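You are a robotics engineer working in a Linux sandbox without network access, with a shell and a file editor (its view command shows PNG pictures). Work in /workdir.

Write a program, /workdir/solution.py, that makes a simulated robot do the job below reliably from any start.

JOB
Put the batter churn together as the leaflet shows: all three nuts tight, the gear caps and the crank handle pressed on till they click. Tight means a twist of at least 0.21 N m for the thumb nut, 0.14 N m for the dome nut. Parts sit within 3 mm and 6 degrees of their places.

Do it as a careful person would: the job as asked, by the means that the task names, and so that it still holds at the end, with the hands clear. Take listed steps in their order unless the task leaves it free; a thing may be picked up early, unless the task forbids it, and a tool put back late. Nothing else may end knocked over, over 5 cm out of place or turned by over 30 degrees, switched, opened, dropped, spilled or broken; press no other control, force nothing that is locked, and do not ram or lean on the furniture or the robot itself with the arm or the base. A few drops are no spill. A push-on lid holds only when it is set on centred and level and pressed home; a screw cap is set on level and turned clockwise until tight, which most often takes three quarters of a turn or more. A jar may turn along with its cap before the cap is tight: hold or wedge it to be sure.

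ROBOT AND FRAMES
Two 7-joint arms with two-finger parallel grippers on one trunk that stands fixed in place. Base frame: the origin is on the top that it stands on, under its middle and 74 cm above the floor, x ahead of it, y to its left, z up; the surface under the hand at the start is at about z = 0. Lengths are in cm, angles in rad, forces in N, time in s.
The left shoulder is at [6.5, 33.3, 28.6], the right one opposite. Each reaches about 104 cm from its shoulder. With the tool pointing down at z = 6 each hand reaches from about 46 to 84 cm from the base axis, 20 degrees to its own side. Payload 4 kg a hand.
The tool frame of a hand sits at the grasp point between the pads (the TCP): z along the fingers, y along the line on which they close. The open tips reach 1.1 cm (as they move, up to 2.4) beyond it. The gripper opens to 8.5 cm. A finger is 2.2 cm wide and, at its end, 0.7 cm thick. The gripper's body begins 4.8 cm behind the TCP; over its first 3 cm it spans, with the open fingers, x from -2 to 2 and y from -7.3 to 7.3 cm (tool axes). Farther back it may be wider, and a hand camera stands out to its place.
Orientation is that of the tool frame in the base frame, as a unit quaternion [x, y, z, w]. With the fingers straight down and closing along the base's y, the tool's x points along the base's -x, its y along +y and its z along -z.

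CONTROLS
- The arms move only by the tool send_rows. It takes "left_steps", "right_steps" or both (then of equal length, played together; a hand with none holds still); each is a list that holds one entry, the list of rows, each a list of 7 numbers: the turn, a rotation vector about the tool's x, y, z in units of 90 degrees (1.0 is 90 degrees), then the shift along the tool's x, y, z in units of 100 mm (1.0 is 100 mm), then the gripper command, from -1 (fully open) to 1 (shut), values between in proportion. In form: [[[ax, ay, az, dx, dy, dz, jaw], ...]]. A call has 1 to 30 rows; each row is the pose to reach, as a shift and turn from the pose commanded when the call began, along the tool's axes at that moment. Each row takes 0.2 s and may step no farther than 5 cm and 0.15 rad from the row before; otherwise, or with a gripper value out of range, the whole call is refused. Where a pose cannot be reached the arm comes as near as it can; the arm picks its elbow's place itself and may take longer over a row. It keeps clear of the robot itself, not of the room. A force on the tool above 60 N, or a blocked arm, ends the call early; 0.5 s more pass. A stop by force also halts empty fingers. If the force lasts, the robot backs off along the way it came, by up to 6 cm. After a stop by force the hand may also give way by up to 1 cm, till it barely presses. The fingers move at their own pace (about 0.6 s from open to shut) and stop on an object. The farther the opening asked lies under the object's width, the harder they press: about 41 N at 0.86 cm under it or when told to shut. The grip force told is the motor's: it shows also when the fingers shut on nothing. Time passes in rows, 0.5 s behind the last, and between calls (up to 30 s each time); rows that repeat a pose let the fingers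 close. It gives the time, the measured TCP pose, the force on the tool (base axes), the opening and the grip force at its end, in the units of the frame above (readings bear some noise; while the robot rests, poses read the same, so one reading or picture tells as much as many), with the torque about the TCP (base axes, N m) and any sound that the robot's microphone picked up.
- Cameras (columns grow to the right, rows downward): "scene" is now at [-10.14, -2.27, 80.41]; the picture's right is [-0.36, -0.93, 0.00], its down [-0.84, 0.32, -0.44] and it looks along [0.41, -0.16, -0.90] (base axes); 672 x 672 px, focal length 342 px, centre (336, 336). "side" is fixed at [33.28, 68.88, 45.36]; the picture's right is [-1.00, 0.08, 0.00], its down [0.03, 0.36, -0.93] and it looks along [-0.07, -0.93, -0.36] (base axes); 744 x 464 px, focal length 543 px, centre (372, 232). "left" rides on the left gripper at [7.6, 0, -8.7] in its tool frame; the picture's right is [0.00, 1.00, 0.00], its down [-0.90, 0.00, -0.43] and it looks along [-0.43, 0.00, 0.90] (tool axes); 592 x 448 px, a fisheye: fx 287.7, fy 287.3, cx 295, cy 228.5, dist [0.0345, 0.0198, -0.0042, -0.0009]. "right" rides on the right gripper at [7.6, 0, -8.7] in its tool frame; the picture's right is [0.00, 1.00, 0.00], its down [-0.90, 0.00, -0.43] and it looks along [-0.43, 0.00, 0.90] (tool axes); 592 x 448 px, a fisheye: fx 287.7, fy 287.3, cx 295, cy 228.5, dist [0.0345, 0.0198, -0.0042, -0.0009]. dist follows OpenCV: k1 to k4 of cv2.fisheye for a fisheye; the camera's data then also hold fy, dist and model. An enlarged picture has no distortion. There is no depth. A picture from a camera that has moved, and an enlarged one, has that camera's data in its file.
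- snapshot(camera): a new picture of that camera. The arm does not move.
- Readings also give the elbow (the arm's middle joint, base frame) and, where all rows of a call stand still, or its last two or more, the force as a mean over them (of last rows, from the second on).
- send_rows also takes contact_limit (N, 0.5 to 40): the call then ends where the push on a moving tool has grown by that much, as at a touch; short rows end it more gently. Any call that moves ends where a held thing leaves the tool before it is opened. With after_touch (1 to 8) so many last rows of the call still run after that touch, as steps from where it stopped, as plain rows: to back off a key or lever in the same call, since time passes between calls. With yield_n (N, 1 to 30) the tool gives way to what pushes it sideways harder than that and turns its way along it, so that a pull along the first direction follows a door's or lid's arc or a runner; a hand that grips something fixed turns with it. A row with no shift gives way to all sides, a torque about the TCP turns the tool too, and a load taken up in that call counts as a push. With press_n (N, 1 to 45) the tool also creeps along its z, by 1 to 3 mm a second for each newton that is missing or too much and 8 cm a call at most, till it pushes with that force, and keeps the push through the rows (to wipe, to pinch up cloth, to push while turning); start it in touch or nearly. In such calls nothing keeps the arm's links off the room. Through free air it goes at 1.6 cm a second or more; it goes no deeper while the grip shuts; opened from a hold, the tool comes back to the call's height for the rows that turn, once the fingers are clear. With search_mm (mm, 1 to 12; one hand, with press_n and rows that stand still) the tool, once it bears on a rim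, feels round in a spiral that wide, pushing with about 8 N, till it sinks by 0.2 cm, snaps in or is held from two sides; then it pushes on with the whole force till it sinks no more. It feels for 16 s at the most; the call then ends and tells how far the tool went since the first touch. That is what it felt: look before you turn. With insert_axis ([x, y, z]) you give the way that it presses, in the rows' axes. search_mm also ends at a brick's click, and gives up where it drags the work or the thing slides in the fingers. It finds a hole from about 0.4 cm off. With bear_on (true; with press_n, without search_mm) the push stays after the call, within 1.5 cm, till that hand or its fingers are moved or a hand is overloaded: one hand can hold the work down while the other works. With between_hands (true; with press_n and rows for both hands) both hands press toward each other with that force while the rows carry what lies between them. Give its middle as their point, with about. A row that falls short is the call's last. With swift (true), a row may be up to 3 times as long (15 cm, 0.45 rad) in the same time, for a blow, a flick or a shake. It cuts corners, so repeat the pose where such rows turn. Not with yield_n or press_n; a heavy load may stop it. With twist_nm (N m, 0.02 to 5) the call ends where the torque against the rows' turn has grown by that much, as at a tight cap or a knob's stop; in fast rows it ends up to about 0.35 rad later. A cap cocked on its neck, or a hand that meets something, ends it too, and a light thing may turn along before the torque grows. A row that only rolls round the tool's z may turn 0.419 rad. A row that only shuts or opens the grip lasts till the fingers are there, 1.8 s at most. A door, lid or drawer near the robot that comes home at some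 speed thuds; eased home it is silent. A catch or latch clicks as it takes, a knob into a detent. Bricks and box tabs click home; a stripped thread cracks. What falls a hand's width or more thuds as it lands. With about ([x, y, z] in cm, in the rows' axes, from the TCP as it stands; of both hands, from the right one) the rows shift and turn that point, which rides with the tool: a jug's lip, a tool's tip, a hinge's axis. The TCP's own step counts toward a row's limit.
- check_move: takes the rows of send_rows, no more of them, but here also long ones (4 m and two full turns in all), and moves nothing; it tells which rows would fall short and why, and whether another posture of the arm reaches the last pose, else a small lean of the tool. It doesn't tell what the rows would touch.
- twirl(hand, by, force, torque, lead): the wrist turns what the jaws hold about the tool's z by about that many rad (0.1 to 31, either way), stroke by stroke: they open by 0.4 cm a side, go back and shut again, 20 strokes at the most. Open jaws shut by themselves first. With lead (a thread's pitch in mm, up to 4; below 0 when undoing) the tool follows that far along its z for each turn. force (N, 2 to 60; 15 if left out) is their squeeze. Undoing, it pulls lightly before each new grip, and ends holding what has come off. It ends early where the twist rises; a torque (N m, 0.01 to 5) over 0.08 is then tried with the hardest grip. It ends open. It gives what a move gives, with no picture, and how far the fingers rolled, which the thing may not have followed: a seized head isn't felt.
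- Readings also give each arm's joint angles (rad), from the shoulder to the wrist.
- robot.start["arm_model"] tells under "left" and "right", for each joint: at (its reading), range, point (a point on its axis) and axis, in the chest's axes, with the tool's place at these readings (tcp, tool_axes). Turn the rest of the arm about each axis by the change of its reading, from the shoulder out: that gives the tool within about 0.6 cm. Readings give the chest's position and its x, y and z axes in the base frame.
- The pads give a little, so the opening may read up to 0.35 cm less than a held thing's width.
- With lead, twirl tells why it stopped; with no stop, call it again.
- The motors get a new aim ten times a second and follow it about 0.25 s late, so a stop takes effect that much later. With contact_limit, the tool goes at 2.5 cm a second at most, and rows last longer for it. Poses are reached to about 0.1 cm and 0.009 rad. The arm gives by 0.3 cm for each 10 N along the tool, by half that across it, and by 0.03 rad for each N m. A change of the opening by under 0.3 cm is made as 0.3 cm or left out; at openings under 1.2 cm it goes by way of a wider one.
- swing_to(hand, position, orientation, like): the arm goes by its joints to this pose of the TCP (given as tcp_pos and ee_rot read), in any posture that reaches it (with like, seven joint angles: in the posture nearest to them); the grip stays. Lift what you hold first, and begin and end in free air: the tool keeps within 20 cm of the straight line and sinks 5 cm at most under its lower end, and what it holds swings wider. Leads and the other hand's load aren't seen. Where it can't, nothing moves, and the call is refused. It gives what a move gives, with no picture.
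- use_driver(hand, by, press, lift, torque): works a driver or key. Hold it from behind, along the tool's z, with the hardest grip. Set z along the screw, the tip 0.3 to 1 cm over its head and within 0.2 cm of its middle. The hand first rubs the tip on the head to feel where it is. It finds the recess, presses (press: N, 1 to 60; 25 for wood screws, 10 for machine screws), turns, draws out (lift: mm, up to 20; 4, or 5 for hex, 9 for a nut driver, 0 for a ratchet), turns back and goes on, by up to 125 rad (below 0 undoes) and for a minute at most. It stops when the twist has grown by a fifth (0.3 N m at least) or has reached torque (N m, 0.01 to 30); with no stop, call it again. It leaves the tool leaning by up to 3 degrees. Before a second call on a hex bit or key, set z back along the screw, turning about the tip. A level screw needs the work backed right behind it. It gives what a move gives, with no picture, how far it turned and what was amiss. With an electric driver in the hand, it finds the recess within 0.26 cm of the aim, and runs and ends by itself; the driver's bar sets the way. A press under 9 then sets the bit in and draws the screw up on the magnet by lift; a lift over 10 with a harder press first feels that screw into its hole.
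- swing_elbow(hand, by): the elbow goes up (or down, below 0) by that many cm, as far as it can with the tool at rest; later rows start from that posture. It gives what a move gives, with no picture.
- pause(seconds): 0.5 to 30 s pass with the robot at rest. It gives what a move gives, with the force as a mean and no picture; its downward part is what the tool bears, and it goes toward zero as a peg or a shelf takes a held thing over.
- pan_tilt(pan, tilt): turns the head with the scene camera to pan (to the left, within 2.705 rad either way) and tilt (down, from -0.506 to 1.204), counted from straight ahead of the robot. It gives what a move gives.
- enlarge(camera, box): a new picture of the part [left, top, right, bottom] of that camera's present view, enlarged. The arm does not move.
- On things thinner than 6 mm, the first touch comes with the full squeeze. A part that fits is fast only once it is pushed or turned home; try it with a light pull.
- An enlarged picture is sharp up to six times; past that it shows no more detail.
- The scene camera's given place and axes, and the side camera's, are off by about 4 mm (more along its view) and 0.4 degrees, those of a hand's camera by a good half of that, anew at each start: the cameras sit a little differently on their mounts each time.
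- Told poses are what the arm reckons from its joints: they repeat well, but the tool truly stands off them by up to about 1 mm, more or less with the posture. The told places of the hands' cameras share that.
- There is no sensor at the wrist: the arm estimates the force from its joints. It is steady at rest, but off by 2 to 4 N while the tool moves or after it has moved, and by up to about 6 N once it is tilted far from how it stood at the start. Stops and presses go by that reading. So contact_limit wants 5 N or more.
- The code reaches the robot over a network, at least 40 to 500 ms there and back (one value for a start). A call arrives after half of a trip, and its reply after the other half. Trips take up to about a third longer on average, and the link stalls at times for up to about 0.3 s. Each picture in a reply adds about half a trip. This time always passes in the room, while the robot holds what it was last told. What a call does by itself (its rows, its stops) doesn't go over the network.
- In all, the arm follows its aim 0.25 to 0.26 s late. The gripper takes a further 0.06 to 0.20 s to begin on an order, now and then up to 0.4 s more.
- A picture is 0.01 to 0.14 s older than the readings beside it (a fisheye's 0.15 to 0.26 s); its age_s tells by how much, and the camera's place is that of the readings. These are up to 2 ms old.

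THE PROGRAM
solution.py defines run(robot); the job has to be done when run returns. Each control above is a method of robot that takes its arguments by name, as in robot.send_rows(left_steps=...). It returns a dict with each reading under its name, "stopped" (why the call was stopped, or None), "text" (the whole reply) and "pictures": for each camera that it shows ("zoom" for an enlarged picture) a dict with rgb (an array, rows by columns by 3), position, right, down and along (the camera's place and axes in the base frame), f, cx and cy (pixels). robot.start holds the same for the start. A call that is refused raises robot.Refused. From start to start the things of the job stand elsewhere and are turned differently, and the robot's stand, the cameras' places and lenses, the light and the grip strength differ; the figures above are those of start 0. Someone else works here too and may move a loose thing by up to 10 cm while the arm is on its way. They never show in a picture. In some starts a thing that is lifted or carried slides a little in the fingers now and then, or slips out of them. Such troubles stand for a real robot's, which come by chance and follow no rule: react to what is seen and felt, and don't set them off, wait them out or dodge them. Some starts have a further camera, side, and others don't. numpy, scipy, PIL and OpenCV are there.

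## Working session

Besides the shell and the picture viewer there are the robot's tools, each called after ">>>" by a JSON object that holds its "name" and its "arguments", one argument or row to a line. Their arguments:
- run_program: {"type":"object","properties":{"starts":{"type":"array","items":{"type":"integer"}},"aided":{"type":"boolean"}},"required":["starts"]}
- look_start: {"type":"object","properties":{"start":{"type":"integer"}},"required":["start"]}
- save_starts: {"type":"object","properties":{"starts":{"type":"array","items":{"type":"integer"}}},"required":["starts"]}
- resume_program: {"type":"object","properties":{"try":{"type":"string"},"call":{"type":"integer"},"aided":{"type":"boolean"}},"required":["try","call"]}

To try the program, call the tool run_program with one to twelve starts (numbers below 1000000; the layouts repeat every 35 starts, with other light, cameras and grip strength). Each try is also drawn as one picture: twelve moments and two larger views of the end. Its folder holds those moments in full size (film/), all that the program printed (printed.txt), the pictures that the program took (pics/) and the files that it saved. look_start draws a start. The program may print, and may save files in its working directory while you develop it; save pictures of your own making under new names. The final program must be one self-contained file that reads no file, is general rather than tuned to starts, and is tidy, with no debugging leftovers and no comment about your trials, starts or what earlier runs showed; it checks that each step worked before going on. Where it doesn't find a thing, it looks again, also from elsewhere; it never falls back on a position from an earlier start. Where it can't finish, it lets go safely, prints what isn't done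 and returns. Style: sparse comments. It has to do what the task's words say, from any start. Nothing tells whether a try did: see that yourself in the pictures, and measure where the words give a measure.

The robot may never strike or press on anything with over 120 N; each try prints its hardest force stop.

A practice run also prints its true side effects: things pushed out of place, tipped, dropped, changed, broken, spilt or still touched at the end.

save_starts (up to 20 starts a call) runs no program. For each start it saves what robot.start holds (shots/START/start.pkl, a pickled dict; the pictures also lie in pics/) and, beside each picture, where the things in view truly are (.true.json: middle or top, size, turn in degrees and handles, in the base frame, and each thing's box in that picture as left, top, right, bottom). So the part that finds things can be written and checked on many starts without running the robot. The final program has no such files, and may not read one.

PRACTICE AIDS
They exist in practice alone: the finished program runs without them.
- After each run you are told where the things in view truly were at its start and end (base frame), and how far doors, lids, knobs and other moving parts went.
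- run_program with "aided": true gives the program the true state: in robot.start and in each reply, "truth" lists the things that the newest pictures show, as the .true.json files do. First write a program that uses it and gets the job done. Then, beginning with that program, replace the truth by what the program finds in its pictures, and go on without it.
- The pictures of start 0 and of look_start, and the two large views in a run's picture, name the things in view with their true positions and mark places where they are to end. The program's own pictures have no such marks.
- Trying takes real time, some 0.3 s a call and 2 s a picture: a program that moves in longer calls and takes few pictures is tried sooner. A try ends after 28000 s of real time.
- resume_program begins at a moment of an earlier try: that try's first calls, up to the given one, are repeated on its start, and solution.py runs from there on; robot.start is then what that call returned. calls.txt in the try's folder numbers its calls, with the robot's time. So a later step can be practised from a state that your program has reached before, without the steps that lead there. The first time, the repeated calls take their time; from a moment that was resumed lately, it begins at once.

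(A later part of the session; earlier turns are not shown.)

```bash
cd /workdir; cat src/i_run.py
```

```text
# ---------------------------------------------------------------- the job

TRIES, KNOCKS = 12, 3
THREAD_PITCH_MM = 1.5


class Assembler(Handler):
    def clear_hands(self, keep=False):
        """After a mishap: gets the fingers out of the things, and puts down what is held unless it is to be kept."""
        for hand in self.hands:
            if hand.way_back:
                self.back_off(hand)
            if hand.load:
                self.lift(hand, 0)
                if not keep:
                    thing = hand.load
                    self.set_down(hand)
                    thing.score = 0.0

    def persist(self, step, *arguments):
        """Does a step, setting things right and trying again when it goes wrong."""
        lost = None
        self.scene.snags.clear()
        for self.failures in range(TRIES):
            try:
                if self.failures:
                    self.clear_hands(keep=self.failures % 3 > 0 and (not lost or lost.fitted))
                if lost and not lost.fitted:
                    self.search(lost)
                elif lost:
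                    self.find_churn()
                lost = None
                return step(*arguments)
            except (Trouble, self.robot.Refused) as trouble:
                print(f"Setting right: {trouble}.")
                dbg('TROUBLE', trouble)
                lost = trouble.thing if isinstance(trouble, Lost) else lost
                self.scene.snags.append(trouble.points if isinstance(trouble, Blocked) else np.zeros((0, 3)))
                self.knocks += isinstance(trouble, Blocked)
                if isinstance(trouble, Blocked) and self.knocks > KNOCKS:
                    raise
        raise Trouble(f"it went wrong {TRIES} times")

    def grip_plan(self, part, grasps):
        plan = Planner(self, part).plan(part.pose, None, grasps)
        if not plan:
            raise Trouble(f"no hand reaches the {part.kind.name}")
        dbg('===== at', part.kind.name, plan.hand.side, round(plan.cost, 2))
        return plan

    def square_up(self, wiper, seat):
        """Sees that a wiper stands square in its slot; shutting the fingers on it sets it right."""
        for _ in range(3):
            plan = self.grip_plan(wiper, WIPER.usual)
            self.sight(plan)
            squared = matched(seat.pose, wiper.pose, 2)
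            askew, wiper.pose = abs(yaw_of(inverse(squared) @ wiper.pose)), squared
            dbg('askew', round(askew, 3))
            if askew < 0.06:
                return
            self.enclose(plan, squared @ plan.grasp)
            plan.hand.open(plan.width - 0.4)
            self.back_off(plan.hand)
        raise Trouble("a wiper stays askew")

    def wind(self, crank, handle, bridge):
        """Turns the crank by its handle till it stands along the bridge."""
        for _ in range(5):
            plan = self.grip_plan(handle, HANDLE.usual)
            hand, tool = plan.hand, self.sight(plan)
            reach = apply(inverse(bridge.pose), handle.pose[:3, 3])
            askew = wrap(np.arctan2(reach[1], reach[0]), PI)
            dbg('wind', round(askew, 3), reach)
            if abs(askew) < 0.06:
                return
            self.enclose(plan, tool)
            hand.open(plan.width - 0.3)
            step = bridge.pose @ turn(UP, np.clip(-askew, -0.6, 0.6) / 5) @ inverse(bridge.pose)
            for _ in range(5):
                crank.pose, handle.pose = step @ crank.pose, step @ handle.pose
                tool = frame(apply(step, tool[:3, 3]), tool[:3, :3])
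                hand.way_back = backed(HANDLE, handle.pose, tool), released(plan.width)
                hand.move(tool, 0.3)
            self.back_off(hand)
        raise Trouble("the crank stays askew")

    def tighten(self, nut, height, torque):
        """Runs a nut down its thread to that height and tightens it."""
        kind, place = nut.kind, nut.pose
        plan = self.grip_plan(nut, kind.grasps((0,)))
        hand, tool = plan.hand, raised(self.sight(plan), 0.25)
        self.enclose(plan, tool)
        lowest = tool[2, 3] - nut.pose[2, 3] + height
        tight, rolled = False, 0.0
        while not tight and rolled < 55:
            reply = hand.call("twirl", hand=hand.side, by=31, force=15, torque=torque, lead=THREAD_PITCH_MM)
            tight, rolled = "torque asked" in (reply["stopped"] or ""), rolled + max(reply.get("fingers rolled", 0), 5)
            if reply["stopped"] and not tight:
                break
            if not tight and hand.pose[2, 3] < lowest:
                hand.move(raised(hand.pose, lowest - hand.pose[2, 3] + 0.1))
        hand.way_back = raised(hand.aim, 2.5), 0
        self.back_off(hand)
        seated = upright((*nut.pose[:2, 3], height), yaw_of(nut.pose))
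        tries = [raised(seated, z) @ twin for z in np.arange(0, 1, 0.1) for twin in kind.twins or [np.eye(4)]]
        fit = locate(kind.shape, hand.inspect(seated, kind.spots), tries, np.zeros((1, 3)), 0.08,
                     (0.03, 0.03, 0.2, 0.01, 0.01, 0.1), self.scene.cover([nut]))
        dbg('tightened', tight, round(rolled, 1), round(fit.score, 2), (fit.pose - seated)[:3, 3] * 10)
        nut.pose = upright((*place[:2, 3], max(height, fit.pose[2, 3])), yaw_of(fit.pose))
        if not tight or fit.score > 0.33 and fit.pose[2, 3] > height + HOME:
            raise Trouble(f"the {kind.name} is not tight on its seat")

    def fasten(self, kind, seat, height, torque):
        nut = seat.part or self.fit(kind, seat)
        try:
            self.tighten(nut, height, torque)
        except Lost as lost:
            if lost.thing is nut:
                nut.fitted, seat.part = False, None
            raise

    def mount(self, kind, seat):
        """Fits a part, after putting back what it goes on if that has come loose."""
        if not seat.host.fitted:
            if any(hand.load and hand.load.kind is kind for hand in self.hands):
                self.clear_hands()
            seat.host = self.fit(seat.host.kind, seat.host.seat)
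        return self.fit(kind, seat)

    def put(self, kind, host, offset, entry, spots, **options):
        part = self.persist(self.mount, kind, Seat(host, offset, entry, spots, **options))
        checkpoint(self, kind.name.replace(' ', '') + str(sum(t.fitted for t in self.scene.all(kind))))
        return part

    def screw_on(self, kind, bridge, x, z, thread, marks, torque):
        seat = Seat(bridge, shift(x, 0, z + thread), 0.35, [(0, 0, -0.2, 1.8)], marks.moved(shift(z=-thread)), play=0.17)
        self.persist(self.fasten, kind, seat, bridge.pose[2, 3] + z, torque)
        checkpoint(self, 'tight' + str(sum(t.fitted for t in self.scene.all(kind))) + kind.name[0])

    def assemble(self):
        """Follows the leaflet, telling each step when it is done."""
        self.persist(self.draw_back)
        self.persist(self.explore, FOOT)
        for hand in (self.right, self.left):
            self.persist(self.calibrate, hand)
        foot = self.scene.one(FOOT)
        foot.fitted = True
        checkpoint(self, 'calib')
        yield "foot"
        self.put(BOWL, foot, shift(z=BOWL_Z), 1.0, FOOT.spots - (0, 0, BOWL_Z, 0))
        yield "bowl"
        bridge = self.put(BRIDGE, foot, shift(z=BRIDGE_TOP), 2.3, FOOT.spots - (0, 0, BRIDGE_TOP, 0))
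        yield "bridge"
        for x in (POST_X, -POST_X):
            self.screw_on(THUMB_NUT, bridge, x, 0, 0.8, stud_shape(), 0.3)
        yield "thumb nuts"
        slots = [shift(x) for x in (SLOT_X + 0.04, -SLOT_X - 0.04)]
        wipers = [self.put(WIPER, bridge, slot, 7.2, [(0, 0, 0, 3)]) for slot in slots]
        yield "wipers"
        beaters = [self.put(BEATER, bridge, shift(x), 8.85, [(0, 0, 0, 3.2)]) for x in (BEATER_X, -BEATER_X)]
        yield "beaters"
        gears = [self.put(SMALL_GEAR, beater, shift(z=GEAR_Z), 2.45, [(0, 0, 1.2, 2.8)]) for beater in beaters]
        yield "small gears"
        for gear in gears:
            self.put(CAP, gear.seat.host, shift(z=CAP_Z), 0.65, [(0, 0, 0.3, 1.8)], clicks=True)
        for wiper, slot in zip(wipers, slots):
            self.persist(self.square_up, wiper, Seat(bridge, slot))
        yield "gear caps"
        gear = self.put(LARGE_GEAR, bridge, shift(z=GEAR_Z), 5.5, [(0, 0, 4.5, 2.5), (0, 0, 0, 2.5)])
        yield "large gear"
        lengthwise = [way for way in turns(4) if abs((inverse(bridge.pose) @ gear.pose @ way)[0, 0]) > 0.7]
        droops = [shift(1.25) @ droop @ shift(-1.25) for droop in rolls(Y, 0.07, 0, 0.13, 0.2)]
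        crank = self.put(CRANK, gear, shift(z=CRANK_Z - GEAR_Z), 2.1, [(0, 0, 0.5, 3.2)], ways=lengthwise, sags=droops)
        yield "crank arm"
        self.screw_on(DOME_NUT, bridge, 0, DOME_Z, 0.6, spindle_tip_shape(), 0.2)
        yield "dome nut"
        handle = self.put(HANDLE, crank, shift(CRANK_REACH, 0, CRANK_THICK), 1.4, [(0, 0, 1.2, 1.6)],
                          marks=crank_pin_shape(), clicks=True)
        self.persist(self.wind, crank, handle, bridge)
        yield "crank handle"

    def withdraw(self):
        self.persist(self.clear_hands)
        for hand in self.hands:
            self.persist(self.park, hand)


STEPS = ["foot", "bowl", "bridge", "thumb nuts", "wipers", "beaters", "small gears", "gear caps", "large gear",
         "crank arm", "dome nut", "crank handle"]


def run(robot):
    assembler, done = Assembler(robot), []
    try:
        for step in assembler.assemble():
            done.append(step)
        print("The churn is assembled.")
    except Trouble as trouble:
        print(f"Stopped, as {trouble}. Not done: {', '.join(step for step in STEPS if step not in done)}.")
    try:
        assembler.withdraw()
    except Trouble:
        print("The hands could not be parked.")
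```

```bash
cd /workdir; grep -n "CRANK_REACH *=\|CRANK_REACH,.*=" src/*.py; ls runs | tail -12; cat x_wind.py | head -60; cat build.sh; cat k5.py | head -60
```

```text
src/b_shapes.py:177:CRANK_REACH, CRANK_THICK = 5.75, 1.1
src/b_shapes.py:300:    shape.slab(ring(0.33, 12), 0, 2.42, (CRANK_REACH, 0)).circle(0.35, 2.42, (CRANK_REACH, 0), tones=(ANY, PALE))
035_start26
036_start29
037_start198
037_start202
037_start203
037_start204
037_start205
037_start206
037_start207
037_start208
037_start209
037_start210
def run(robot):
    w=restore(robot,Assembler,'026_start70/ck_crankhandle1.pkl')
    w.persist(w.wind,w.scene.one(CRANK),w.scene.one(HANDLE),w.scene.one(BRIDGE)); w.withdraw()
cd /workdir; cat src/[a-i]_*.py "$@" src/z_debug.py > solution.py; python -c "import ast;ast.parse(open('solution.py').read())"
import numpy as np
# foot(x,y,yaw), bowl, bridge(x,y,yaw), beaters, wipers(x,y,yaw), gears, large, crank(x,y,yaw), caps, nuts, handle
D={198:((28.4,-5.5,-90),(28.4,-5.5),(28.5,-5.6,90),[(28.4,-2.2),(28.5,-8.9)],[(28.4,.8,91),(28.5,-11.9,90)],[(28.6,-9),(28.4,-2.2)],(28.5,-5.5),(28.6,-2.9,88),[(28.5,-8.9)],[(28.4,5.3),(28.4,-16.3)],(28.7,.4)),
202:((34.6,3.8,-90),(34.5,3.8),(34.6,3.9,-90),[(34.6,7.3),(34.6,.5)],[(34.6,-2.5,90),(34.5,10.1,90)],[(34.6,.5),(34.5,7.3)],(34.6,3.9),(34.7,1.3,-90),[(34.6,7.3),(34.6,.5)],[(34.5,14.6),(34.6,-7)],(34.7,-2)),
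203:((41.6,9.4,-94),(41.5,9.4),(41.6,9.4,86),[(41.8,12.8),(41.4,6)],[(41.9,15.8,-93),(41.2,3.1,-93)],[(41.4,6),(41.8,12.8)],(41.6,9.4),(41.5,6.8,-91),[(41.4,6),(41.8,12.8)],[(42.3,20.1),(40.9,-1.4)],(41.5,3.5)),
204:((30.4,-13.6,-70),(30.4,-13.7),(30.4,-13.5,110),[(29.3,-10.3),(31.6,-16.8)],[(32.6,-19.5,110),(28.2,-7.6,109)],[(31.6,-16.8),(29.3,-10.3)],(30.4,-13.5),(29.7,-11,107),[(29.3,-10.3),(31.6,-16.8)],[(34.1,-23.7),(26.7,-3.5)],(28.7,-7.8)),
205:((24.8,9.6,105),(24.8,9.6),(24.8,9.6,-75),[(24,12.9),(25.7,6.3)],[(23.3,15.7,-76),(26.4,3.4,-76)],[(23.9,12.9),(25.7,6.3)],(24.9,9.6),(25.5,7,-76),[(25.7,6.3),(24,12.9)],[(22.1,20),(27.6,-.8)],(26.3,3.8)),
206:((25.6,13.4,-88),(25.6,13.4),(25.6,13.4,92),[(25.7,10),(25.5,16.9)],[(25.9,7.1,-88),(25.4,19.7,91)],[(25.5,16.9),(25.6,10)],(25.6,13.5),(25.7,10.8,-88),[(25.5,16.9)],[(26,2.6),(25.2,24.2)],(25.8,7.5)),
207:((28.1,16.2,84),(28.1,16.2),(28.1,16.2,84),[(27.8,12.8),(28.4,19.6)],[(28.9,22.5,-96),(27.4,9.9,-96)],[(27.8,12.8),(28.4,19.6)],(28.2,16.2),(27.9,13.5,-97),[(28.4,19.6),(27.8,12.8)],[(29.3,26.9),(26.9,5.5)],(27.5,10.2)),
208:((29.8,-22.9,-2),(29.7,-22.9),(29.8,-22.9,178),[(26.4,-22.9),(33.2,-23)],[(36.1,-23.2,-2),(23.4,-22.7,-179)],[(26.4,-22.8),(33.1,-23)],(29.8,-22.9),(32.5,-23,-2),[(26.4,-22.9),(33.2,-23)],[(19,-22.6),(40.6,-23.2)],(35.8,-23.1)),
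209:((19,-.2,-83),(18.9,-.1),(19,-.2,97),[(19.4,-3.6),(18.6,3.2)],[(19.8,-6.4,94),(18.2,6.1,96)],[(18.6,3.2),(19.3,-3.6)],(19,-.1),(19.2,-2.7,-83),[(19.4,-3.6),(18.6,3.2)],[(17.6,10.5),(20.3,-10.9)],(19.6,-6)),
210:((26.6,-16.4,82),(26.5,-16.4),(26.6,-16.4,-98),[(26.2,-19.8),(27.1,-13.1)],[(25.7,-22.7,84),(27.6,-10.2,81)],[(26.1,-19.8),(27.1,-13)],(26.6,-16.4),(27.1,-13.8,79),[(26.2,-19.8)],[(25.1,-27.1),(28.1,-5.7)],(27.7,-10.5))}
for s,(f,bowl,br,be,wi,ge,lg,cr,ca,nu,ha) in D.items():
    a=np.radians(f[2]); R=np.array([[np.cos(a),np.sin(a)],[-np.sin(a),np.cos(a)]])
    e=lambda p,x,o=f:np.hypot(abs((R@np.subtract(p[:2],o[:2]))[0])-x,(R@np.subtract(p[:2],o[:2]))[1])*10
    w=lambda y:abs((y-f[2]+90)%180-90)
    m=lambda L,x:max(e(p,x,br) for p in L)
    print(s,'mm: bowl %.1f bridge %.1f beaters %.1f wipers %.1f gears %.1f large %.1f crank %.1f caps %.1f nuts %.1f handle %.1f'%(e(bowl,0),e(br,0),m(be,3.4),m(wi,6.33),m(ge,3.4),m([lg],0),m([cr],2.65),m(ca,3.4),m(nu,10.78),m([ha],5.95)),'deg: wipers',max(w(p[2]) for p in wi),'crank',w(cr[2]),'bridge',w(br[2]))
```

```bash
cd /workdir; cat src/h_job.py
```

```text
# ---------------------------------------------------------------- picking and placing

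APPROACH_SLACK, WAY_ROOM, HOME, ASTRAY = 1.7, 1.3, 0.28, 0.6
OFFSETS = np.array([(x, y, z) for x, y, _ in lattice(7, 3.5) if np.hypot(x, y) < 8 for z in (0, 1.5, 3, 5.5, 8.5, 12)])
STILL = np.zeros((8, 6))

Plan = collections.namedtuple("Plan", "cost hand thing grasp width")


def released(width):
    return max(width + 0.65, 1.25)


def backed(kind, pose, tool):
    """The tool drawn back till its fingers are off a part."""
    points = apply(inverse(tool) @ pose, kind.shape.cloud)
    return tool @ shift(z=points[(abs(points[:, :2]) < (1.3, 3)).all(1), 2].min(initial=1.5) - 3.0)


def pad_end(grasp, width):
    """How low on a part the pads reach."""
    return apply(grasp, [(x, 0, tip_reach(width)) for x in (-1.1, 1.1)])[:, 2].min()


def matched(pose, like, keys):
    """The pose turned about its z, as far as the part's symmetry allows, to lie nearest to another."""
    angle = yaw_of(inverse(pose) @ like)
    return pose @ turn(UP, angle - wrap(angle, 2 * PI / keys) if keys else angle)


def differs(a, b, distance, angle):
    change = six_of(inverse(a) @ b)
    return np.linalg.norm(change[:3]) > distance or np.linalg.norm(change[3:]) > angle


class Planner:
    """Finds out how a thing can be taken and left, with the other arm parked."""

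    def __init__(self, worker, thing):
        self.thing, self.kind, self.known, self.chance = thing, thing.kind, {}, worker.chance
        self.spaces = {hand: worker.space_alone(hand, [thing]) for hand in worker.hands}

    def easiest(self, hand, poses, grasp, opening, rise):
        """The cost of the best tool pose for a grasp on the thing in one of some poses, and that tool pose."""
        key = hand.side, poses[0].tobytes(), grasp.tobytes(), opening
        if key in self.known:
        space, options, best = self.spaces[hand], [], (np.inf, None)
        for pose, twin in itertools.product(poses, self.kind.symmetries):
            tool = pose @ twin @ grasp
            joints = hand.linkage.solve(tool, 0.35) if tool[2, 2] < -0.25 else None
            if joints is not None:
                lean = PI - tilt_of(tool)
                cost = 1.2 * lean + 0.6 * lean ** 2 + 3 * tool[2, 1] ** 2 + 0.12 * joints[6] ** 2 + 0.1 * joints[4] ** 2
                options.append((cost + self.chance(), tool, joints, pose))
        for cost, tool, joints, pose in sorted(options, key=lambda option: option[0]):
            if cost >= best[0]:
                break
            gap = space.gap(joints, opening, tool)
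            if gap > 0.1:
                gap = min(gap, *(space.reach(stop, opening)[1] for stop in (backed(self.kind, pose, tool), raised(tool, rise))))
            cost += 3 * max(0, 1.0 - gap) ** 2 + 12 * max(0, 0.4 - gap)
            if gap > 0.1 and cost < best[0]:
                best = cost, tool
        self.known[key] = best
        return best

    def leaving(self, hand, seat, grasp, width):
        hides_seat = grasp[2, 0] > (0.6 if seat.entry > 3 else 0.9)
        if seat.host and (hides_seat or pad_end(grasp, width) < 0):
            return np.inf, None
        return self.easiest(hand, [seat.pose @ way for way in seat.ways], grasp, released(width), seat.entry + 3)

    def plan(self, pose, seat, grasps):
        """The best way to take the thing from a pose to a seat (or just to grip it), if there is one."""
        kind, best = self.kind, None
        rise = next(iter(self.spaces.values())).way_out(apply(pose, kind.shape.cloud))
        for grasp, hand in itertools.product(grasps, self.spaces):
            if best and seat and seat.host and best.cost < 1.2 * (PI - tilt_of(grasp.pose)) * (1 + pose[2, 2]):
                continue
            cost, tool = self.easiest(hand, [kind.levelled(pose)], grasp.pose, grasp.width + APPROACH_SLACK, rise)
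            if tool is not None:
                cost += 0.5 * (grasp.pose[2, 0] < -0.01) + (self.leaving(hand, seat, grasp.pose, grasp.width)[0] if seat else 0)
                if cost < (best.cost if best else np.inf):
                    best = Plan(cost, hand, self.thing, inverse(pose) @ tool, grasp.width)
        return best

    def direct(self, pose, seat):
        """A plan that brings the thing to its seat in one go."""
        kind = self.kind
        for grasps in (kind.usual, kind.steep + ([] if kind.twins else kind.low_grasps(pose))):
            plan = self.plan(pose, seat, grasps)
            if plan and plan.cost < 9:
                return plan
        return None


class Handler(Worker):
    def stations(self, hand, hover, points, opening, without, height):
        """A far tool pose, about that much over the hover, and a near one, from which the points show in two directions."""
        space, cover, middle = Space(self.scene, hand), self.scene.cover(without, points.mean(0)), points.mean(0)
        screen = finger_shape(opening) + (hand.load.kind.shape.moved(hand.grip) if hand.load else Shape())
        eye, options = hand.mount[:3, 3], []
        for offset in OFFSETS:
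            pose = frame(offset) @ hover
            local = apply(inverse(pose), points)
            seen = hand.lens.shows(local, 25) & ~screen.hides(local, eye, -0.1) & ~cover.hides(points, apply(pose, eye))
            options.append((seen.mean() + 0.3 * self.chance(), offset, unit(apply(pose, eye) - middle), pose))

        def best(merit, toward):
            wanted = np.clip(space.reach(raised(toward, 5.5), opening, hand.load_points)[1] - 0.15, least, WAY_ROOM)
            for option in sorted(options, key=lambda option: merit(*option[:3]), reverse=True):
                low, high = sorted((option[3], toward), key=lambda pose: pose[2, 3])
                legs = [(high, wanted if apart(low[:3, 3], high[:3, 3]) > 1 else least), (low, least)]
                if all(space.straight(end, corner(low, high), opening, margin, hand.load_points) for end, margin in legs):
                    return option
            raise Trouble("there is no room to look")

        least = min(0.3, space.reach(hover, opening, hand.load_points)[1] - 0.1)
        near = best(lambda seen, offset, sight: seen - 0.035 * np.linalg.norm(offset), hover)
        far = best(lambda seen, offset, sight: seen + min(np.arccos(min(1, sight @ near[2])), 0.6) + 0.3 * sight[2]
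                   + 0.12 * min(offset[2], height) - 0.015 * np.linalg.norm(offset), near[3])
        return far[3], near[3]

    def sight(self, plan):
        """Looks at a thing from two places on the way to it, and notes its pose."""
        hand, thing, kind = plan.hand, plan.thing, plan.thing.kind
        expected, opening, model = thing.pose, plan.width + APPROACH_SLACK, kind.model(thing.pose)
        self.park(hand.other)
        marks = apply(expected, (kind.outline if model is kind.shape else model).edges[::4, 0])
        far, near = self.stations(hand, backed(kind, expected, expected @ plan.grasp), marks, opening, [thing], 5.5)
        hand.open(opening)
        self.travel(hand, far)
        if thing.fitted and self.track(hand):
            raise Trouble("the churn has moved")
        cover, views = self.scene.cover([thing], thing.middle), hand.inspect(expected, kind.spots + (0, 0, 0, 0.8))
        fit = recognise(kind, views, [expected], 1.2, 0.2, cover, LOOSE if tilt_of(expected) > 0.05 else None)
        dbg('far', kind.name, views and views[0].n, round(fit.score, 2), fit.count, six_of(inverse(expected) @ fit.pose))
        if fit.score > 0.3:
            if differs(expected, matched(fit.pose, expected, kind.keys), 1.2, 0.3):
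                thing.pose = fit.pose
                raise Trouble(f"the {kind.name} has moved")
            hand.cross(frame(fit.pose[:3, 3] - expected[:3, 3]) @ near)
            last = hand.inspect(fit.pose, kind.spots)
            fit = self.scene.refine(thing, views + last, fit.pose, cover)
            check = Fit(model, last, fit.pose, 0.1 * np.array(LOOSE), 0.1, cover) if last else fit
            dbg('near', last and last[-1].n, round(fit.score, 2), fit.count, round(check.score, 2), fit.pose[:3, 3], 'tilt', round(tilt_of(fit.pose), 3))
            if fit.score > Scene.LIKELY and check.score > 0.65 * fit.score:
                thing.pose = fit.pose
                if fit.pose[:3, 2] @ expected[:3, 2] < 0.92:
                    raise Trouble(f"the {kind.name} lies otherwise")
                return matched(fit.pose, expected, kind.keys) @ plan.grasp
        self.scene.letdowns.append(thing)
        raise Lost(thing, "is not where it was")

    @staticmethod
    def enclose(plan, tool):
        """Brings the open fingers round a thing."""
        hand, thing = plan.hand, plan.thing
        hand.cross(backed(thing.kind, thing.pose, tool))
        hand.way_back = hand.aim, plan.width + APPROACH_SLACK
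        if hand.move(tool, 0.4, touch=9):
            raise Lost(thing, "has something in the way of the fingers")

    @staticmethod
    def back_off(hand):
        (pose, opening), hand.way_back = hand.way_back, None
        if hand.read("gripper_force") > 3 or hand.opening < opening - 0.3:
            hand.open(max(opening, released(hand.opening)))
        hand.move(pose @ shift(z=-1), 0.8)

    def take(self, plan, seat=None):
        """Picks a thing up; one that leans in its seat is first set straight."""
        hand, thing, tool = plan.hand, plan.thing, self.sight(plan)
        self.enclose(plan, tool)
        hand.open(0)
        dbg('grip', hand.opening)
        if not max(0.5 * plan.width, plan.width - 0.45) < hand.opening < plan.width + 0.45:
            raise Lost(thing, "is not rightly in the fingers")
        hand.load, hand.span, hand.way_back = thing, plan.width, None
        hand.grip = shift(y=-(inverse(hand.pose) @ tool)[1, 3]) @ inverse(hand.pose) @ thing.pose
        if seat and seat.entry > 3 and seat.holds(thing):
            straight = matched(seat.pose, thing.pose, thing.kind.keys)
            hand.move(raised(straight, thing.pose[2, 3] - straight[2, 3] + 0.5) @ inverse(hand.grip), 0.2, touch=12)
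        self.lift(hand)

    def lift(self, hand, least=4.5):
        rise = Space(self.scene, hand).way_out(apply(hand.pose, hand.load_points), least)
        if rise and hand.move(raised(hand.aim, rise), 0.5, touch=20):
            raise Trouble(f"the {hand.load.kind.name} is caught")

    @staticmethod
    def gauge(hand):
        """Measures how the load sits in the fingers; returns whether it has shifted."""
        kind, before, pads = hand.load.kind, hand.grip, hand.pose @ shift(z=1.5)
        if kind is BEATER:
            on_corners = hand.opening > 0.85
            hand.grip = hand.grip @ turn(UP, np.arctan2(hand.grip[1, 1], hand.grip[1, 0]) + on_corners * PI / 4)
        views, held = hand.inspect(hand.pose @ hand.grip, kind.spots + (0, 0, 0, 0.4)), shift(z=-1.5) @ hand.grip
        shape, level = kind.shape.moved(held), unit(np.cross(pads[:3, 1], UP))
        slides = np.array([aside * level - drop * UP for aside in (-0.1, 0, 0.1)
                           for drop in np.arange(-0.5, kind.top - kind.hold[1], 0.1)])
        ways = rolls(Y, *np.linspace(-0.4, 0.4, 21))
        cants = [cant @ way for cant in rolls(X, -0.16, -0.08, 0.08, 0.16) for way in ways[8:13:2]]
        if kind in (BRIDGE, SMALL_GEAR):
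            ways += [held @ spin @ inverse(held) for spin in rolls(UP, *np.linspace(-0.6, 0.6, 40))]
        elif kind in (BEATER, WIPER):
            sways = rolls(unit(np.cross(held[:3, 2], Y)), -0.03, -0.015, 0, 0.015, 0.03)
            ways = [way @ sway for way in rolls(Y, *np.linspace(-0.6, 0.6, 31)) for sway in sways]
        fits = [Fit(shape, views, pads, (0.01, 0.03, 0.005, 0.003, 0.002, 0.01), 0.1),
                Fit(shape, views, pads, (0.1, 0.06, 0.02, 0.02, 0.03, 0.04), 0.25),
                locate(shape, views, [pads @ way for way in ways], slides, 0.1, (0.1, 0.06, 0.1, 0.02, 0.05, 0.04), keep=8),
                locate(shape, views, [pads @ cant for cant in cants], slides, 0.1, (0.1, 0.1, 0.1, 0.05, 0.05, 0.04), keep=4)]
        doubts = [doubt + 0.4 * max(0, fit.pose[2, 3] - pads[2, 3] - 0.1) for fit, doubt in zip(fits, (0, 0.08, 0.24, 0.3))]
        fit = fits[np.argmax([fit.score + fit.weakest - doubt for fit, doubt in zip(fits, doubts)])]
        dbg('held', views[0].n, ' '.join(f'{f.score * 100:.0f}/{f.weakest * 100:.0f}' for f in fits), fits.index(fit), six_of(inverse(pads) @ fit.pose) * 10, 'grip', six_of(hand.grip).round(3).tolist())
        if fit.score < 0.3:
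            raise Trouble(f"the {kind.name} has shifted in the fingers")
        hand.grip = inverse(hand.pose) @ fit.pose @ held
        return differs(inverse(before), inverse(hand.grip), 0.3, 0.06)

    def track(self, hand):
        """Checks where the churn stands now; returns whether it has moved."""
        foot, view = self.scene.one(FOOT), hand.glance()
        parts = [thing for thing in self.scene.things if thing.fitted]
        large = [thing for thing in parts if thing.kind in LARGE]
        shape = sum((thing.body for thing in parts if thing in large or thing.kind is THUMB_NUT), Shape())
        shape = shape.moved(inverse(foot.pose))
        for thing in parts:
            shape.solids += [] if thing in large else thing.body.moved(inverse(foot.pose)).solids
        if hand.load:
            view.screen = view.screen + hand.load.kind.shape.moved(hand.pose @ hand.grip)
        spread = (0.5, 0.5, 0.05, 0.002, 0.002, 0.05)
        fit = Fit(shape, [view], foot.pose, spread, 0.5)
        dbg('track', view.n, round(fit.score, 2), fit.count, six_of(inverse(foot.pose) @ fit.pose) * 10)
        if fit.count < 30:
            return False
        if fit.score < 0.45:
            ways = rolls(UP, *np.arange(-PI / 2, PI / 2, 0.08))
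            poses = [frame(spot) @ foot.pose @ way for spot in lattice(8, 8) for way in ways]
            other = locate(shape, [view], poses, lattice(4, 0.5), 0.5, spread, keep=8)
            dbg('retrack', round(other.score, 2), other.count, six_of(inverse(foot.pose) @ other.pose) * 10)
            if other.score > fit.score + 0.15 and other.count > 110:
                fit = other
        if fit.score < 0.35:
            raise Lost(foot, "does not show where it was")
        before = foot.pose
        motion = upright((*fit.pose[:2, 3], before[2, 3]), yaw_of(fit.pose)) @ inverse(before)
        for thing in parts:
            thing.pose = motion @ thing.pose
        return differs(before, foot.pose, 0.5, 0.04)

    def find_churn(self):
        for hand in self.lookouts(self.scene.one(FOOT).middle):
            with contextlib.suppress(Lost):
                return self.track(hand)
        raise Trouble("the churn is not to be seen")

    def respin(self, hand, thing):
        """Measures how a fitted part that spins freely stands now; returns whether it has turned."""
        kind, before = thing.kind, thing.pose
        views = hand.inspect(before, kind.spots)
        cover = self.scene.cover([thing, hand.load]) + hand.load.kind.shape.moved(hand.pose @ hand.grip)
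        fit = spun(kind, views, before, (0.1, 0.1, 0.03, 0.02, 0.05, 0.05), cover)
        dbg('respin', views and views[0].n, round(fit.score, 2), fit.count, six_of(inverse(before) @ fit.pose) * 10)
        if fit.score > 0.4 and fit.count > 35:
            thing.pose = frame(before[:3, 3], (turn(UP, yaw_of(fit.pose) - yaw_of(before)) @ before)[:3, :3])
        elif kind is BEATER and fit.count > 35:
            fit = unseated(kind, views, before, cover)
            dbg('unseated', round(fit.score, 2), tilt_of(fit.pose))
            if fit.score > 0.5 and tilt_of(fit.pose) > 0.1:
                thing.pose, thing.fitted = fit.pose, False
            raise Trouble("a beater does not seem to sit in its place")
        return differs(before, thing.pose, 1, 0.15)

    def line_up(self, hand, seat):
        """Brings the load over its seat; returns the load's pose once seated."""
        thing, kind = hand.load, hand.load.kind
        marks = seat.marks.edges[:, 0]
        marks = marks[(np.linalg.norm(marks[:, None] - seat.spots[:, :3], axis=-1) < 0.7 * seat.spots[:, 3]).any(1)]
        top = max(part.pose[2, 3] + part.kind.top for part in self.scene.things if part.fitted)
        host_spins = seat.host.kind in SMALL and kind is not CAP
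        for _ in range(4):
            before, goal = seat.pose, Planner(self, thing).leaving(hand, seat, inverse(hand.grip), hand.span)[1]
            if goal is None:
                self.set_down(hand)
                raise Lost(thing, "had to be put down")
            sitting, hover = inverse(before) @ goal @ hand.grip, raised(goal, seat.entry + 0.6, seat.axis)
            far, near = self.stations(hand, hover, apply(before, marks[::len(marks) // 40 + 1]), hand.opening,
                                      [thing, seat.host], max(3, top + 1.5 - apply(hover, hand.load_points)[:, 2].min()))
            self.travel(hand, far)
            if self.gauge(hand) or self.track(hand) or (host_spins and self.respin(hand, seat.host)):
                continue
            place, opening = seat.pose, hand.opening
            views = hand.inspect(place, seat.spots)
            hand.cross(frame(place[:3, 3] - before[:3, 3]) @ near)
            views += hand.inspect(place, seat.spots)
            for view in views:
                view.screen = view.screen + kind.shape.moved(view.tool @ hand.grip)
            fit = locate(seat.marks, views, [place], lattice(0.42, 0.06), 0.06, (0.3, 0.3, 0.08, 0.002, 0.002, 0.05),
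                         self.scene.cover([thing, seat.host], place[:3, 3]))
            dbg('seat', views[0].n, round(fit.score, 2), fit.count, six_of(inverse(place) @ fit.pose) * 10)
            if fit.score > 0.33:
                goal = fit.pose @ sitting @ inverse(hand.grip)
                hand.cross(raised(goal, seat.entry + 0.6, seat.axis))
                hand.settle(raised(goal, seat.entry + 0.35, seat.axis))
                if abs(hand.opening - opening) < 0.025 or not self.gauge(hand):
                    return fit.pose @ sitting
        raise Trouble(f"the {kind.name} cannot be brought over its place")

    @staticmethod
    def lower(hand, goal, height, pace, axis=UP, limit=7):
        """Goes straight down to a height over the goal; returns whether it touched something before."""
        return hand.pose[2, 3] > goal[2, 3] + height + 0.05 and hand.move(raised(goal, height, axis), pace, touch=limit)

    def insert(self, hand, goal, seat):
        """Lowers the load into its seat, feeling for the way in if it is held up; returns whether it is home."""
        hand.heard, down = "", (-seat.axis @ goal[:3, :3]).tolist()
        legs = [(seat.entry - 1.2, 0.09), (1.5, 0.35)] * (seat.entry > 3) + [(-0.3, 0.09)]
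        any(self.lower(hand, goal, height, pace, seat.axis) for height, pace in legs)
        dbg('lowered', round(hand.pose[2, 3] - goal[2, 3], 2), (hand.pose - goal)[:2, 3] * 10)
        for _ in range(2):
            height = hand.pose[2, 3] - goal[2, 3]
            if height > min(seat.play, HOME) and apart(hand.pose[:3, 3], goal[:3, 3]) < ASTRAY:
                hand.rows(STILL, press_n=10, search_mm=3, insert_axis=down)
                dbg('searched', round(hand.pose[2, 3] - goal[2, 3], 2), (hand.pose - goal)[:2, 3] * 10)
                if hand.pose[2, 3] - goal[2, 3] > height - 0.15:
                    break
        if not -0.9 < hand.pose[2, 3] - goal[2, 3] < seat.play or apart(hand.pose[:3, 3], goal[:3, 3]) > ASTRAY:
            return False
        for force in (16, 25, 36) * seat.clicks:
            if not hand.clicked:
                hand.rows(STILL, press_n=force, insert_axis=down)
        return hand.clicked or not seat.clicks

    def let_go(self, hand):
        thing, hand.load = hand.load, None
        thing.pose = hand.pose @ hand.grip
        hand.way_back = backed(thing.kind, thing.pose, hand.aim), released(hand.span)
        self.back_off(hand)

    def confirm(self, hand, thing, poses):
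        """Looks whether a part sits in one of the poses meant; if not, notes how it does sit."""
        kind, cover = thing.kind, self.scene.cover([thing], thing.middle)
        views = hand.inspect(poses[0], kind.spots)
        fits = [spun(kind, views, pose, (0.06, 0.06, 0.2, 0.02, 0.02, 0.06), cover) for pose in poses]
        fit, seated = max(zip(fits, poses), key=lambda pair: pair[0].score)
        seated = matched(seated, fit.pose, 0)
        askew = unseated(kind, views, seated, cover)
        dbg('confirm', views[0].n, round(fit.score, 2), round(askew.score, 2), fit.count, six_of(inverse(seated) @ fit.pose) * 10, fit.pose[:3, 3])
        fit = askew if askew.score > fit.score + 0.15 or fit.score < 0.33 else fit
        rise = apply(fit.pose - seated, kind.shape.cloud)[:, 2].max()
        if fit.score > 0.33 and rise < 0.45 and not differs(seated, fit.pose, 0.33, 0.1):
            return fit.pose
        thing.pose = fit.pose
        raise Trouble(f"the {kind.name} does not sit in its place")

    def bare_places(self, thing, lay):
        """Seats just over the bare table for a thing held in some way, the handiest first."""
        kind, (far, right) = thing.kind, self.scene.walls
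        others = cKDTree(np.r_[self.scene.points([thing]), self.scene.clutter][:, :2])
        spots = lattice(60, 3) + (36, 0, 0)
        spots = spots[(spots[:, 0] > 17) & (spots[:, 0] < far - 8) & (abs(spots[:, 1] - right - 60) < 50)]
        room = others.query(spots[:, :2])[0] - kind.radius
        tray = self.scene.one(TRAY)
        if tray:
            room[(abs(apply(inverse(tray.pose), spots)[:, :2]) < TRAY.size).all(1)] = 0
        order = np.argsort(np.linalg.norm(spots - (thing.middle + (38, 0, 0)) / 2, axis=1) - 3 * np.minimum(room, 8))
        ways = turns(8 if kind.folds or abs(lay[2, 2]) < 0.99 else 1)
        for spot, way in itertools.product(spots[order][room[order] > 2][:60:3], ways):
            held, settled = (frame(spot - apply(pose, kind.middle) * (1, 1, 0)) @ kind.grounded(pose)
                             for pose in (way @ lay, way @ kind.lays[0]))
            yield Seat(None, raised(held, 1.0), sags=[inverse(raised(held, 1.0)) @ settled])

    def set_down(self, hand, places=()):
        """Lays the load on the table: at one of these places, or else wherever there is room."""
        thing, planner = hand.load, Planner(self, hand.load)
        anywhere = (place for lay in (*thing.kind.lays, hand.pose @ hand.grip) for place in self.bare_places(thing, lay))
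        for place in itertools.chain(places, anywhere):
            goal = planner.leaving(hand, place, inverse(hand.grip), hand.span)[1]
            if goal is None or cKDTree(self.scene.clutter).query(place.pose[:3, 3] * (1, 1, 0))[0] < 3:
                continue
            self.travel(hand, raised(goal, 2.5))
            self.lower(hand, goal, 0.3, 0.4) or self.lower(hand, goal, -1.3, 0.1, limit=6)
            if hand.pose[2, 3] - goal[2, 3] < 0.4:
                return self.let_go(hand)
            self.scene.clutter = np.r_[self.scene.clutter, apply(goal, hand.load_points) * (1, 1, 0)]
            self.lift(hand)
        raise Trouble(f"there is no room to put the {thing.kind.name} down")

    def restage(self, planner, seat):
        """Sets a thing upright or moves it to where it is easier to take; returns whether there was a way."""
        thing, kind = planner.thing, planner.kind
        grasps = kind.usual + kind.steep + kind.low_grasps(thing.pose)
        grasps = [grasp for grasp in grasps if planner.plan(thing.pose, None, [grasp])]
        for lay in (*kind.lays, thing.pose) if grasps else ():
            firsts = ((planner.plan(thing.pose, place, grasps), place) for place in self.bare_places(thing, lay))
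            ways = ((first, planner.direct(place.pose @ place.sags[0], seat), place) for first, place in firsts if first)
            options = list(itertools.islice((way for way in ways if way[1]), 10))
            if options:
                first, _, place = min(options, key=lambda way: way[0].cost + way[1].cost)
                dbg('===== stage', kind.name, first.hand.side, round(first.cost, 2), 'w', first.width, 'lean', round(PI - tilt_of(thing.pose @ first.grasp), 2), 'lay', round(tilt_of(lay), 2), thing.middle, place.pose[:3, 3])
                self.take(first)
                self.set_down(first.hand, [place])
                self.search(thing, -thing.kind.radius)
                return True
        return False

    def drag(self, planner):
        """Draws a thing into the open with the shut fingers pressed on top of it; returns whether there was a way."""
        thing, spaces = planner.thing, planner.spaces
        points, top = thing.body.cloud, apply(thing.pose, thing.kind.mark)
        top[2] = points[np.linalg.norm((points - top)[:, :2], axis=1) < 1.2, 2].max()
        way = max((4.5 * heading(k * PI / 8) for k in range(16)),
                  key=lambda way: self.chance() + sum(spaces[self.left].room(points + share * way) for share in (0.2, 0.5, 1)))
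        for lean, aside, spin, hand in itertools.product((0, 0.35, -0.35), (0, 0.1), turns(12), spaces):
            tool = frame(top + aside * way) @ spin @ pinch(0, 0, lean)
            if all(spaces[hand].straight(tool, frame(step) @ tool, 0, 0.05) for step in (way, 6 * UP)):
                dbg('===== drag', thing.kind.name, hand.side, top, way, lean, aside)
                tool = self.sight(Plan(0, hand, thing, inverse(thing.pose) @ tool, -APPROACH_SLACK))
                hand.cross(raised(tool, 1.0))
                if self.lower(hand, tool, -0.7, 0.1):
                    steps = [np.r_[share * way @ tool[:3, :3], 0, 0, 0] for share in np.clip(np.linspace(-0.4, 1, 22), 0, 1)]
                    hand.rows(steps, press_n=8, insert_axis=(-tool[2, :3]).tolist())
                hand.move(raised(hand.aim, 4), 0.8)
                self.search(thing, 4)
                return True
        return False

    def choose(self, kind, seat):
        """A plan for a loose thing of the kind; one is first moved if no hand can do it in one go."""
        for _ in range(5):
            if not self.scene.loose(kind):
                self.explore(kind)
            things = sorted(self.scene.loose(kind), key=lambda thing: self.dice.random())
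            planners = [Planner(self, thing) for thing in list(filter(seat.holds, things)) or things]
            plans = [plan for plan in (planner.direct(planner.thing.pose, seat) for planner in planners) if plan]
            if plans:
                return min(plans, key=lambda plan: plan.cost + 10 * max(0, Scene.SURE - plan.thing.score))
            if not any(self.restage(planner, seat) for planner in planners) and not any(map(self.drag, planners)):
                self.scene.letdowns.append(planners[0].thing)
                raise Lost(planners[0].thing, "seems to lie where no hand can take it")
        raise Trouble(f"the {kind.name} lies awkwardly")

    def fit(self, kind, seat):
        """Takes a part, unless a hand holds one already, and puts it into its seat."""
        hand = next((hand for hand in self.hands if hand.load), None)
        if not hand:
            plan = self.choose(kind, seat)
            dbg('=====', kind.name, plan.hand.side, round(plan.cost, 2), 'lean', round(PI - tilt_of(plan.grasp), 2), plan.thing.middle)
            hand = plan.hand
            self.take(plan, seat)
            self.gauge(hand)
            if pad_end(inverse(hand.grip), hand.span) > 0.7 * kind.top + 0.3 * kind.hold[1]:
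                self.lower(hand, plan.thing.pose @ inverse(hand.grip), -0.3, 0.2)
                self.let_go(hand)
                raise Lost(plan.thing, "had slid to the ends of the fingers")
        thing = hand.load
        for _ in range(3):
            seated = self.line_up(hand, seat)
            if self.insert(hand, seated @ inverse(hand.grip), seat):
                break
            self.lift(hand)
        else:
            self.set_down(hand)
            raise Lost(thing, "would not go home")
        self.let_go(hand)
        found = seated if seat.clicks else self.confirm(hand, thing, [seated @ sag for sag in seat.sags])
        thing.pose = upright((*(found if kind is BRIDGE else seat.pose)[:2, 3], seat.pose[2, 3]), yaw_of(found)) @ seat.sags[0]
        thing.fitted, thing.score, thing.seat, seat.part = True, 1.0, seat, thing
        return thing
```

```bash
cd /workdir; grep -H "wind" runs/*/printed.txt | tail -50; for s in 203 204; do echo $s; tail -42 runs/037_start$s/calls.txt | cut -c1-140; done; cat ed.py; cat src/z_debug.py | head -80
```

```text
203
752 2052.0 s send_rows
753 2054.6 s send_rows
754 2055.8 s pause
755 2056.1 s enlarge
756 2059.1 s swing_to
757 2060.9 s swing_to
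758 2064.2 s swing_to
759 2065.4 s pause
760 2065.6 s enlarge
761 2067.9 s swing_to
762 2069.1 s pause
763 2069.3 s enlarge
764 2069.8 s snapshot
765 2070.2 s enlarge
766 2071.1 s enlarge
767 2075.9 s send_rows
768 2077.2 s send_rows
769 2078.5 s pause
770 2078.7 s enlarge
771 2080.9 s send_rows
772 2082.3 s send_rows
773 2084.0 s send_rows
774 2085.7 s send_rows
775 2088.2 s send_rows
776 2094.9 s send_rows
777 2112.3 s send_rows
778 2114.6 s send_rows
779 2116.6 s send_rows
780 2119.0 s send_rows
781 2120.6 s send_rows
782 2122.3 s swing_to
783 2125.2 s swing_to
784 2126.4 s pause
785 2126.7 s snapshot
786 2127.2 s enlarge
787 2131.4 s send_rows
788 2134.3 s send_rows
789 2135.6 s pause
790 2135.9 s enlarge
791 2139.2 s swing_to
792 2141.6 s swing_to
793 2144.3 s swing_to
204
814 2171.3 s enlarge
815 2175.3 s send_rows
816 2178.2 s send_rows
817 2179.4 s pause
818 2179.7 s enlarge
819 2180.8 s send_rows
820 2183.1 s send_rows
821 2184.9 s send_rows
822 2187.7 s send_rows
823 2188.9 s pause
824 2189.2 s enlarge
825 2193.4 s swing_to
826 2196.4 s swing_to
827 2197.7 s pause
828 2197.9 s enlarge
829 2200.6 s swing_to
830 2201.9 s pause
831 2202.1 s enlarge
832 2202.7 s snapshot
833 2203.2 s enlarge
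834 2204.1 s enlarge
835 2208.2 s send_rows
836 2209.4 s pause
837 2209.6 s enlarge
838 2211.7 s send_rows
839 2213.5 s send_rows
840 2219.1 s send_rows
841 2221.4 s send_rows
842 2223.4 s send_rows
843 2225.7 s send_rows
844 2227.5 s send_rows
845 2229.2 s swing_to
846 2230.4 s pause
847 2230.7 s snapshot
848 2231.1 s enlarge
849 2235.2 s send_rows
850 2238.2 s send_rows
851 2239.4 s pause
852 2239.7 s enlarge
853 2242.3 s swing_to
854 2245.2 s swing_to
855 2248.1 s swing_to
def _p(p): return '/workdir/src/'+p+('' if p.endswith('.py') else '.py')
def sub(p,a,b,n=1):
    s=open(_p(p)).read(); assert a in s,(p,a[:60]); assert n==0 or s.count(a)==n,(p,a[:60],s.count(a)); open(_p(p),'w').write(s.replace(a,b))
def between(p,a,b,new):
    s=open(_p(p)).read(); i=s.index(a); j=s.index(b,i) if b else len(s); open(_p(p),'w').write(s[:i]+new+s[j:])

# ======== development harness (not part of the final file)
import pickle, time, traceback, sys
_L = open('log.txt', 'w'); _T0 = time.time()
np.set_printoptions(precision=2, suppress=True, linewidth=200, legacy='1.25')
def dbg(*a): print(*a, file=_L, flush=True)
class _Spy:
    def __init__(s, robot): s.r = robot; s.start = robot.start; s.Refused = robot.Refused; s.n = 0; s.pics = 0
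    def __getattr__(s, name):
        def f(**k):
            side = k.get('hand') or k.get('camera') or ('left' if 'left_steps' in k else 'right' if 'right_steps' in k else '')
            opt = {a: b for a, b in k.items() if b != 18 and a not in ('left_steps', 'right_steps', 'hand', 'camera', 'orientation', 'like', 'position', 'box')}
            try: r = getattr(s.r, name)(**k)
            except s.r.Refused as e:
                dbg('   REFUSED', name, side, k.get('position'), e); raise
            s.n += 1
            extra = [l for l in r['text'].split('\n') if not l.startswith(('time_s', 'left_', 'right_', 'chest', 'head', 'left joints', 'right joints', 'truth'))]
            if name in ('enlarge', 'snapshot'): s.pics += 1; _moves(r); return r
            if name == 'pause' and not extra: return r
            _moves(r)
            h = side or 'left'; st = k.get(h + '_steps')
            dbg(f"   #{s.n} t{r.get('time_s', 0):.0f} {h[0]} {name[:5]}", f"{len(st[0])}r j{st[0][-1][6]:.2f}" if st else '', opt or '', r.get(h + '_tcp_pos'), 'F', r.get(h + '_force'), 'w', r.get(h + '_grip_width'), r.get(h + '_gripper_force'),
                ('J',r.get(h+'_joint angles'),'T',r.get(h+'_ft_torque')) if name=='twirl' or 'twist_nm' in k else '', ('STOP ' + str(r['stopped']).replace('the force on the tool changed by as much as was asked; the commanded pose now lies on the row\'s line, as far along as the tool got','touch').replace('stopped in ','')) if r['stopped'] else '', ' | '.join(e for e in extra if e != r['stopped'] and not e.startswith('stopped')))
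            return r
        return f
_seen={}; _W=[]; _held={}; _TF=open('truth.txt','w')
from scipy.optimize import linear_sum_assignment as _lsa
def _moves(r):
    try: _moves_(r)
    except Exception as e: dbg('HARNESS',repr(e))
def _moves_(r):
    T=r.get('truth') or []
    n=_W[0].left.robot.n if _W else 0
    for name in {t['name'] for t in T}:
        now=[t for t in T if t['name']==name]; old=_seen.setdefault(name,[])
        pairs=list(zip(*_lsa(np.array([[np.linalg.norm(np.subtract(t['centre'],u['centre'])) for u in old] for t in now])))) if old else []
        for i,t in enumerate(now):
            if i not in [a for a,b in pairs]: old.append(dict(t))
        for i,j in pairs:
            t,u=now[i],old[j]; c=np.array(t['centre']); d=np.linalg.norm(c-u['centre'])
            if d>3 and len(old)<2 and name in ('wire beater','bowl wiper','small gear','gear cap','thumb nut'): old.append(dict(t)); continue
            h=next((h for w in _W for h in w.hands if h.load and _TN.get(h.load.kind.name,h.load.kind.name)==name and (np.linalg.norm(h.read('tcp_pos')-u['centre'])<h.load.kind.radius+4.5 or u.get('held')) and u is min(old,key=lambda o:np.linalg.norm(apply(h.pose@h.grip,h.load.kind.middle)-o['centre'])-50*o.get('held',0))),None)
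            if h:
                P=frame(r[h.side+'_tcp_pos'],Rotation.from_quat(r[h.side+'_ee_rot']).as_matrix()) if h.side+'_tcp_pos' in r else h.pose; rel=apply(inverse(P),c)
                if u.get('held') and d>0.05 and np.linalg.norm(rel-u['rel'])>0.3: dbg('SLIDE',n,name,u['rel'],'->',rel,'at',c,t['yaw'],t['tilt']); u['rel']=rel
                if not u.get('held'): u['rel']=rel
                u['held']=True
            elif u.get('held'): u['held']=False; dbg('LEFT',n,name,t['centre'],t['yaw'],t['tilt'])
            if d>0.16 or abs(t['tilt']-u['tilt'])>1 or abs(wrap(t['yaw']-u['yaw'],360))>1 or h:
                if not h and (d>0.16 or abs(t['tilt']-u['tilt'])>1 or abs(wrap(t['yaw']-u['yaw'],360))>1): dbg('TRUTH',n,name,u['centre'],u['yaw'],u['tilt'],'->',t['centre'],t['yaw'],t['tilt'])
                print(n,name,t['centre'],t['yaw'],t['tilt'],file=_TF,flush=True)
                u.update(t)
_WI=Worker.__init__
def _wi(s,robot): _WI(s,robot); _W[:]=[s]
Worker.__init__=_wi
_TN={'foot':'churn foot','bowl':'steel mixing bowl','bridge':'churn bridge','wiper':'bowl wiper','beater':'wire beater'}
def report(scene, T, kind=None):
    if kind is FOOT: return
    for t in scene.loose(kind) if kind else scene.things:
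        c=[u for u in T if u['name']==_TN.get(t.kind.name,t.kind.name)]; e=''
        if c:
            u=min(c,key=lambda u:np.linalg.norm(u['centre']-t.middle)); e=f"err {t.middle-u['centre']} tilt {np.degrees(tilt_of(t.pose)):.0f}/{u['tilt']} yaw {np.degrees(yaw_of(t.pose)):.0f}/{u['yaw']}"
        dbg((' FOUND' if kind else ' R') if not c or np.linalg.norm(t.middle-u['centre'])<1.2 or t.kind is LEAFLET else 'TRUTH-MISS',t.kind.name,t.middle.round(1),round(t.score,2),e)
    if not kind: dbg('walls',scene.walls)
_pick=[]
_V=View.__init__
def _vi(s,picture,tool,mount,opening,arms=None):
    _V(s,picture,tool,mount,opening,arms); s.raw=(picture,tool,mount,opening); s.n=len(_pick); _pick.append(1)
    if _KEEP:
        import os; os.makedirs('v',exist_ok=True)
        p=dict(picture); p['rgb']=cv2.imencode('.jpg',picture['rgb'],[1,95])[1]; pickle.dump((p,tool,mount,opening,arms and arms.solids),open(f'v/{s.n}.pkl','wb'))
View.__init__=_vi
_KEEP=True
_run = run
def run(robot):
    spy = _Spy(robot)
    global _START
    _START = robot.start
    try: _run(spy)
    except Exception:
```

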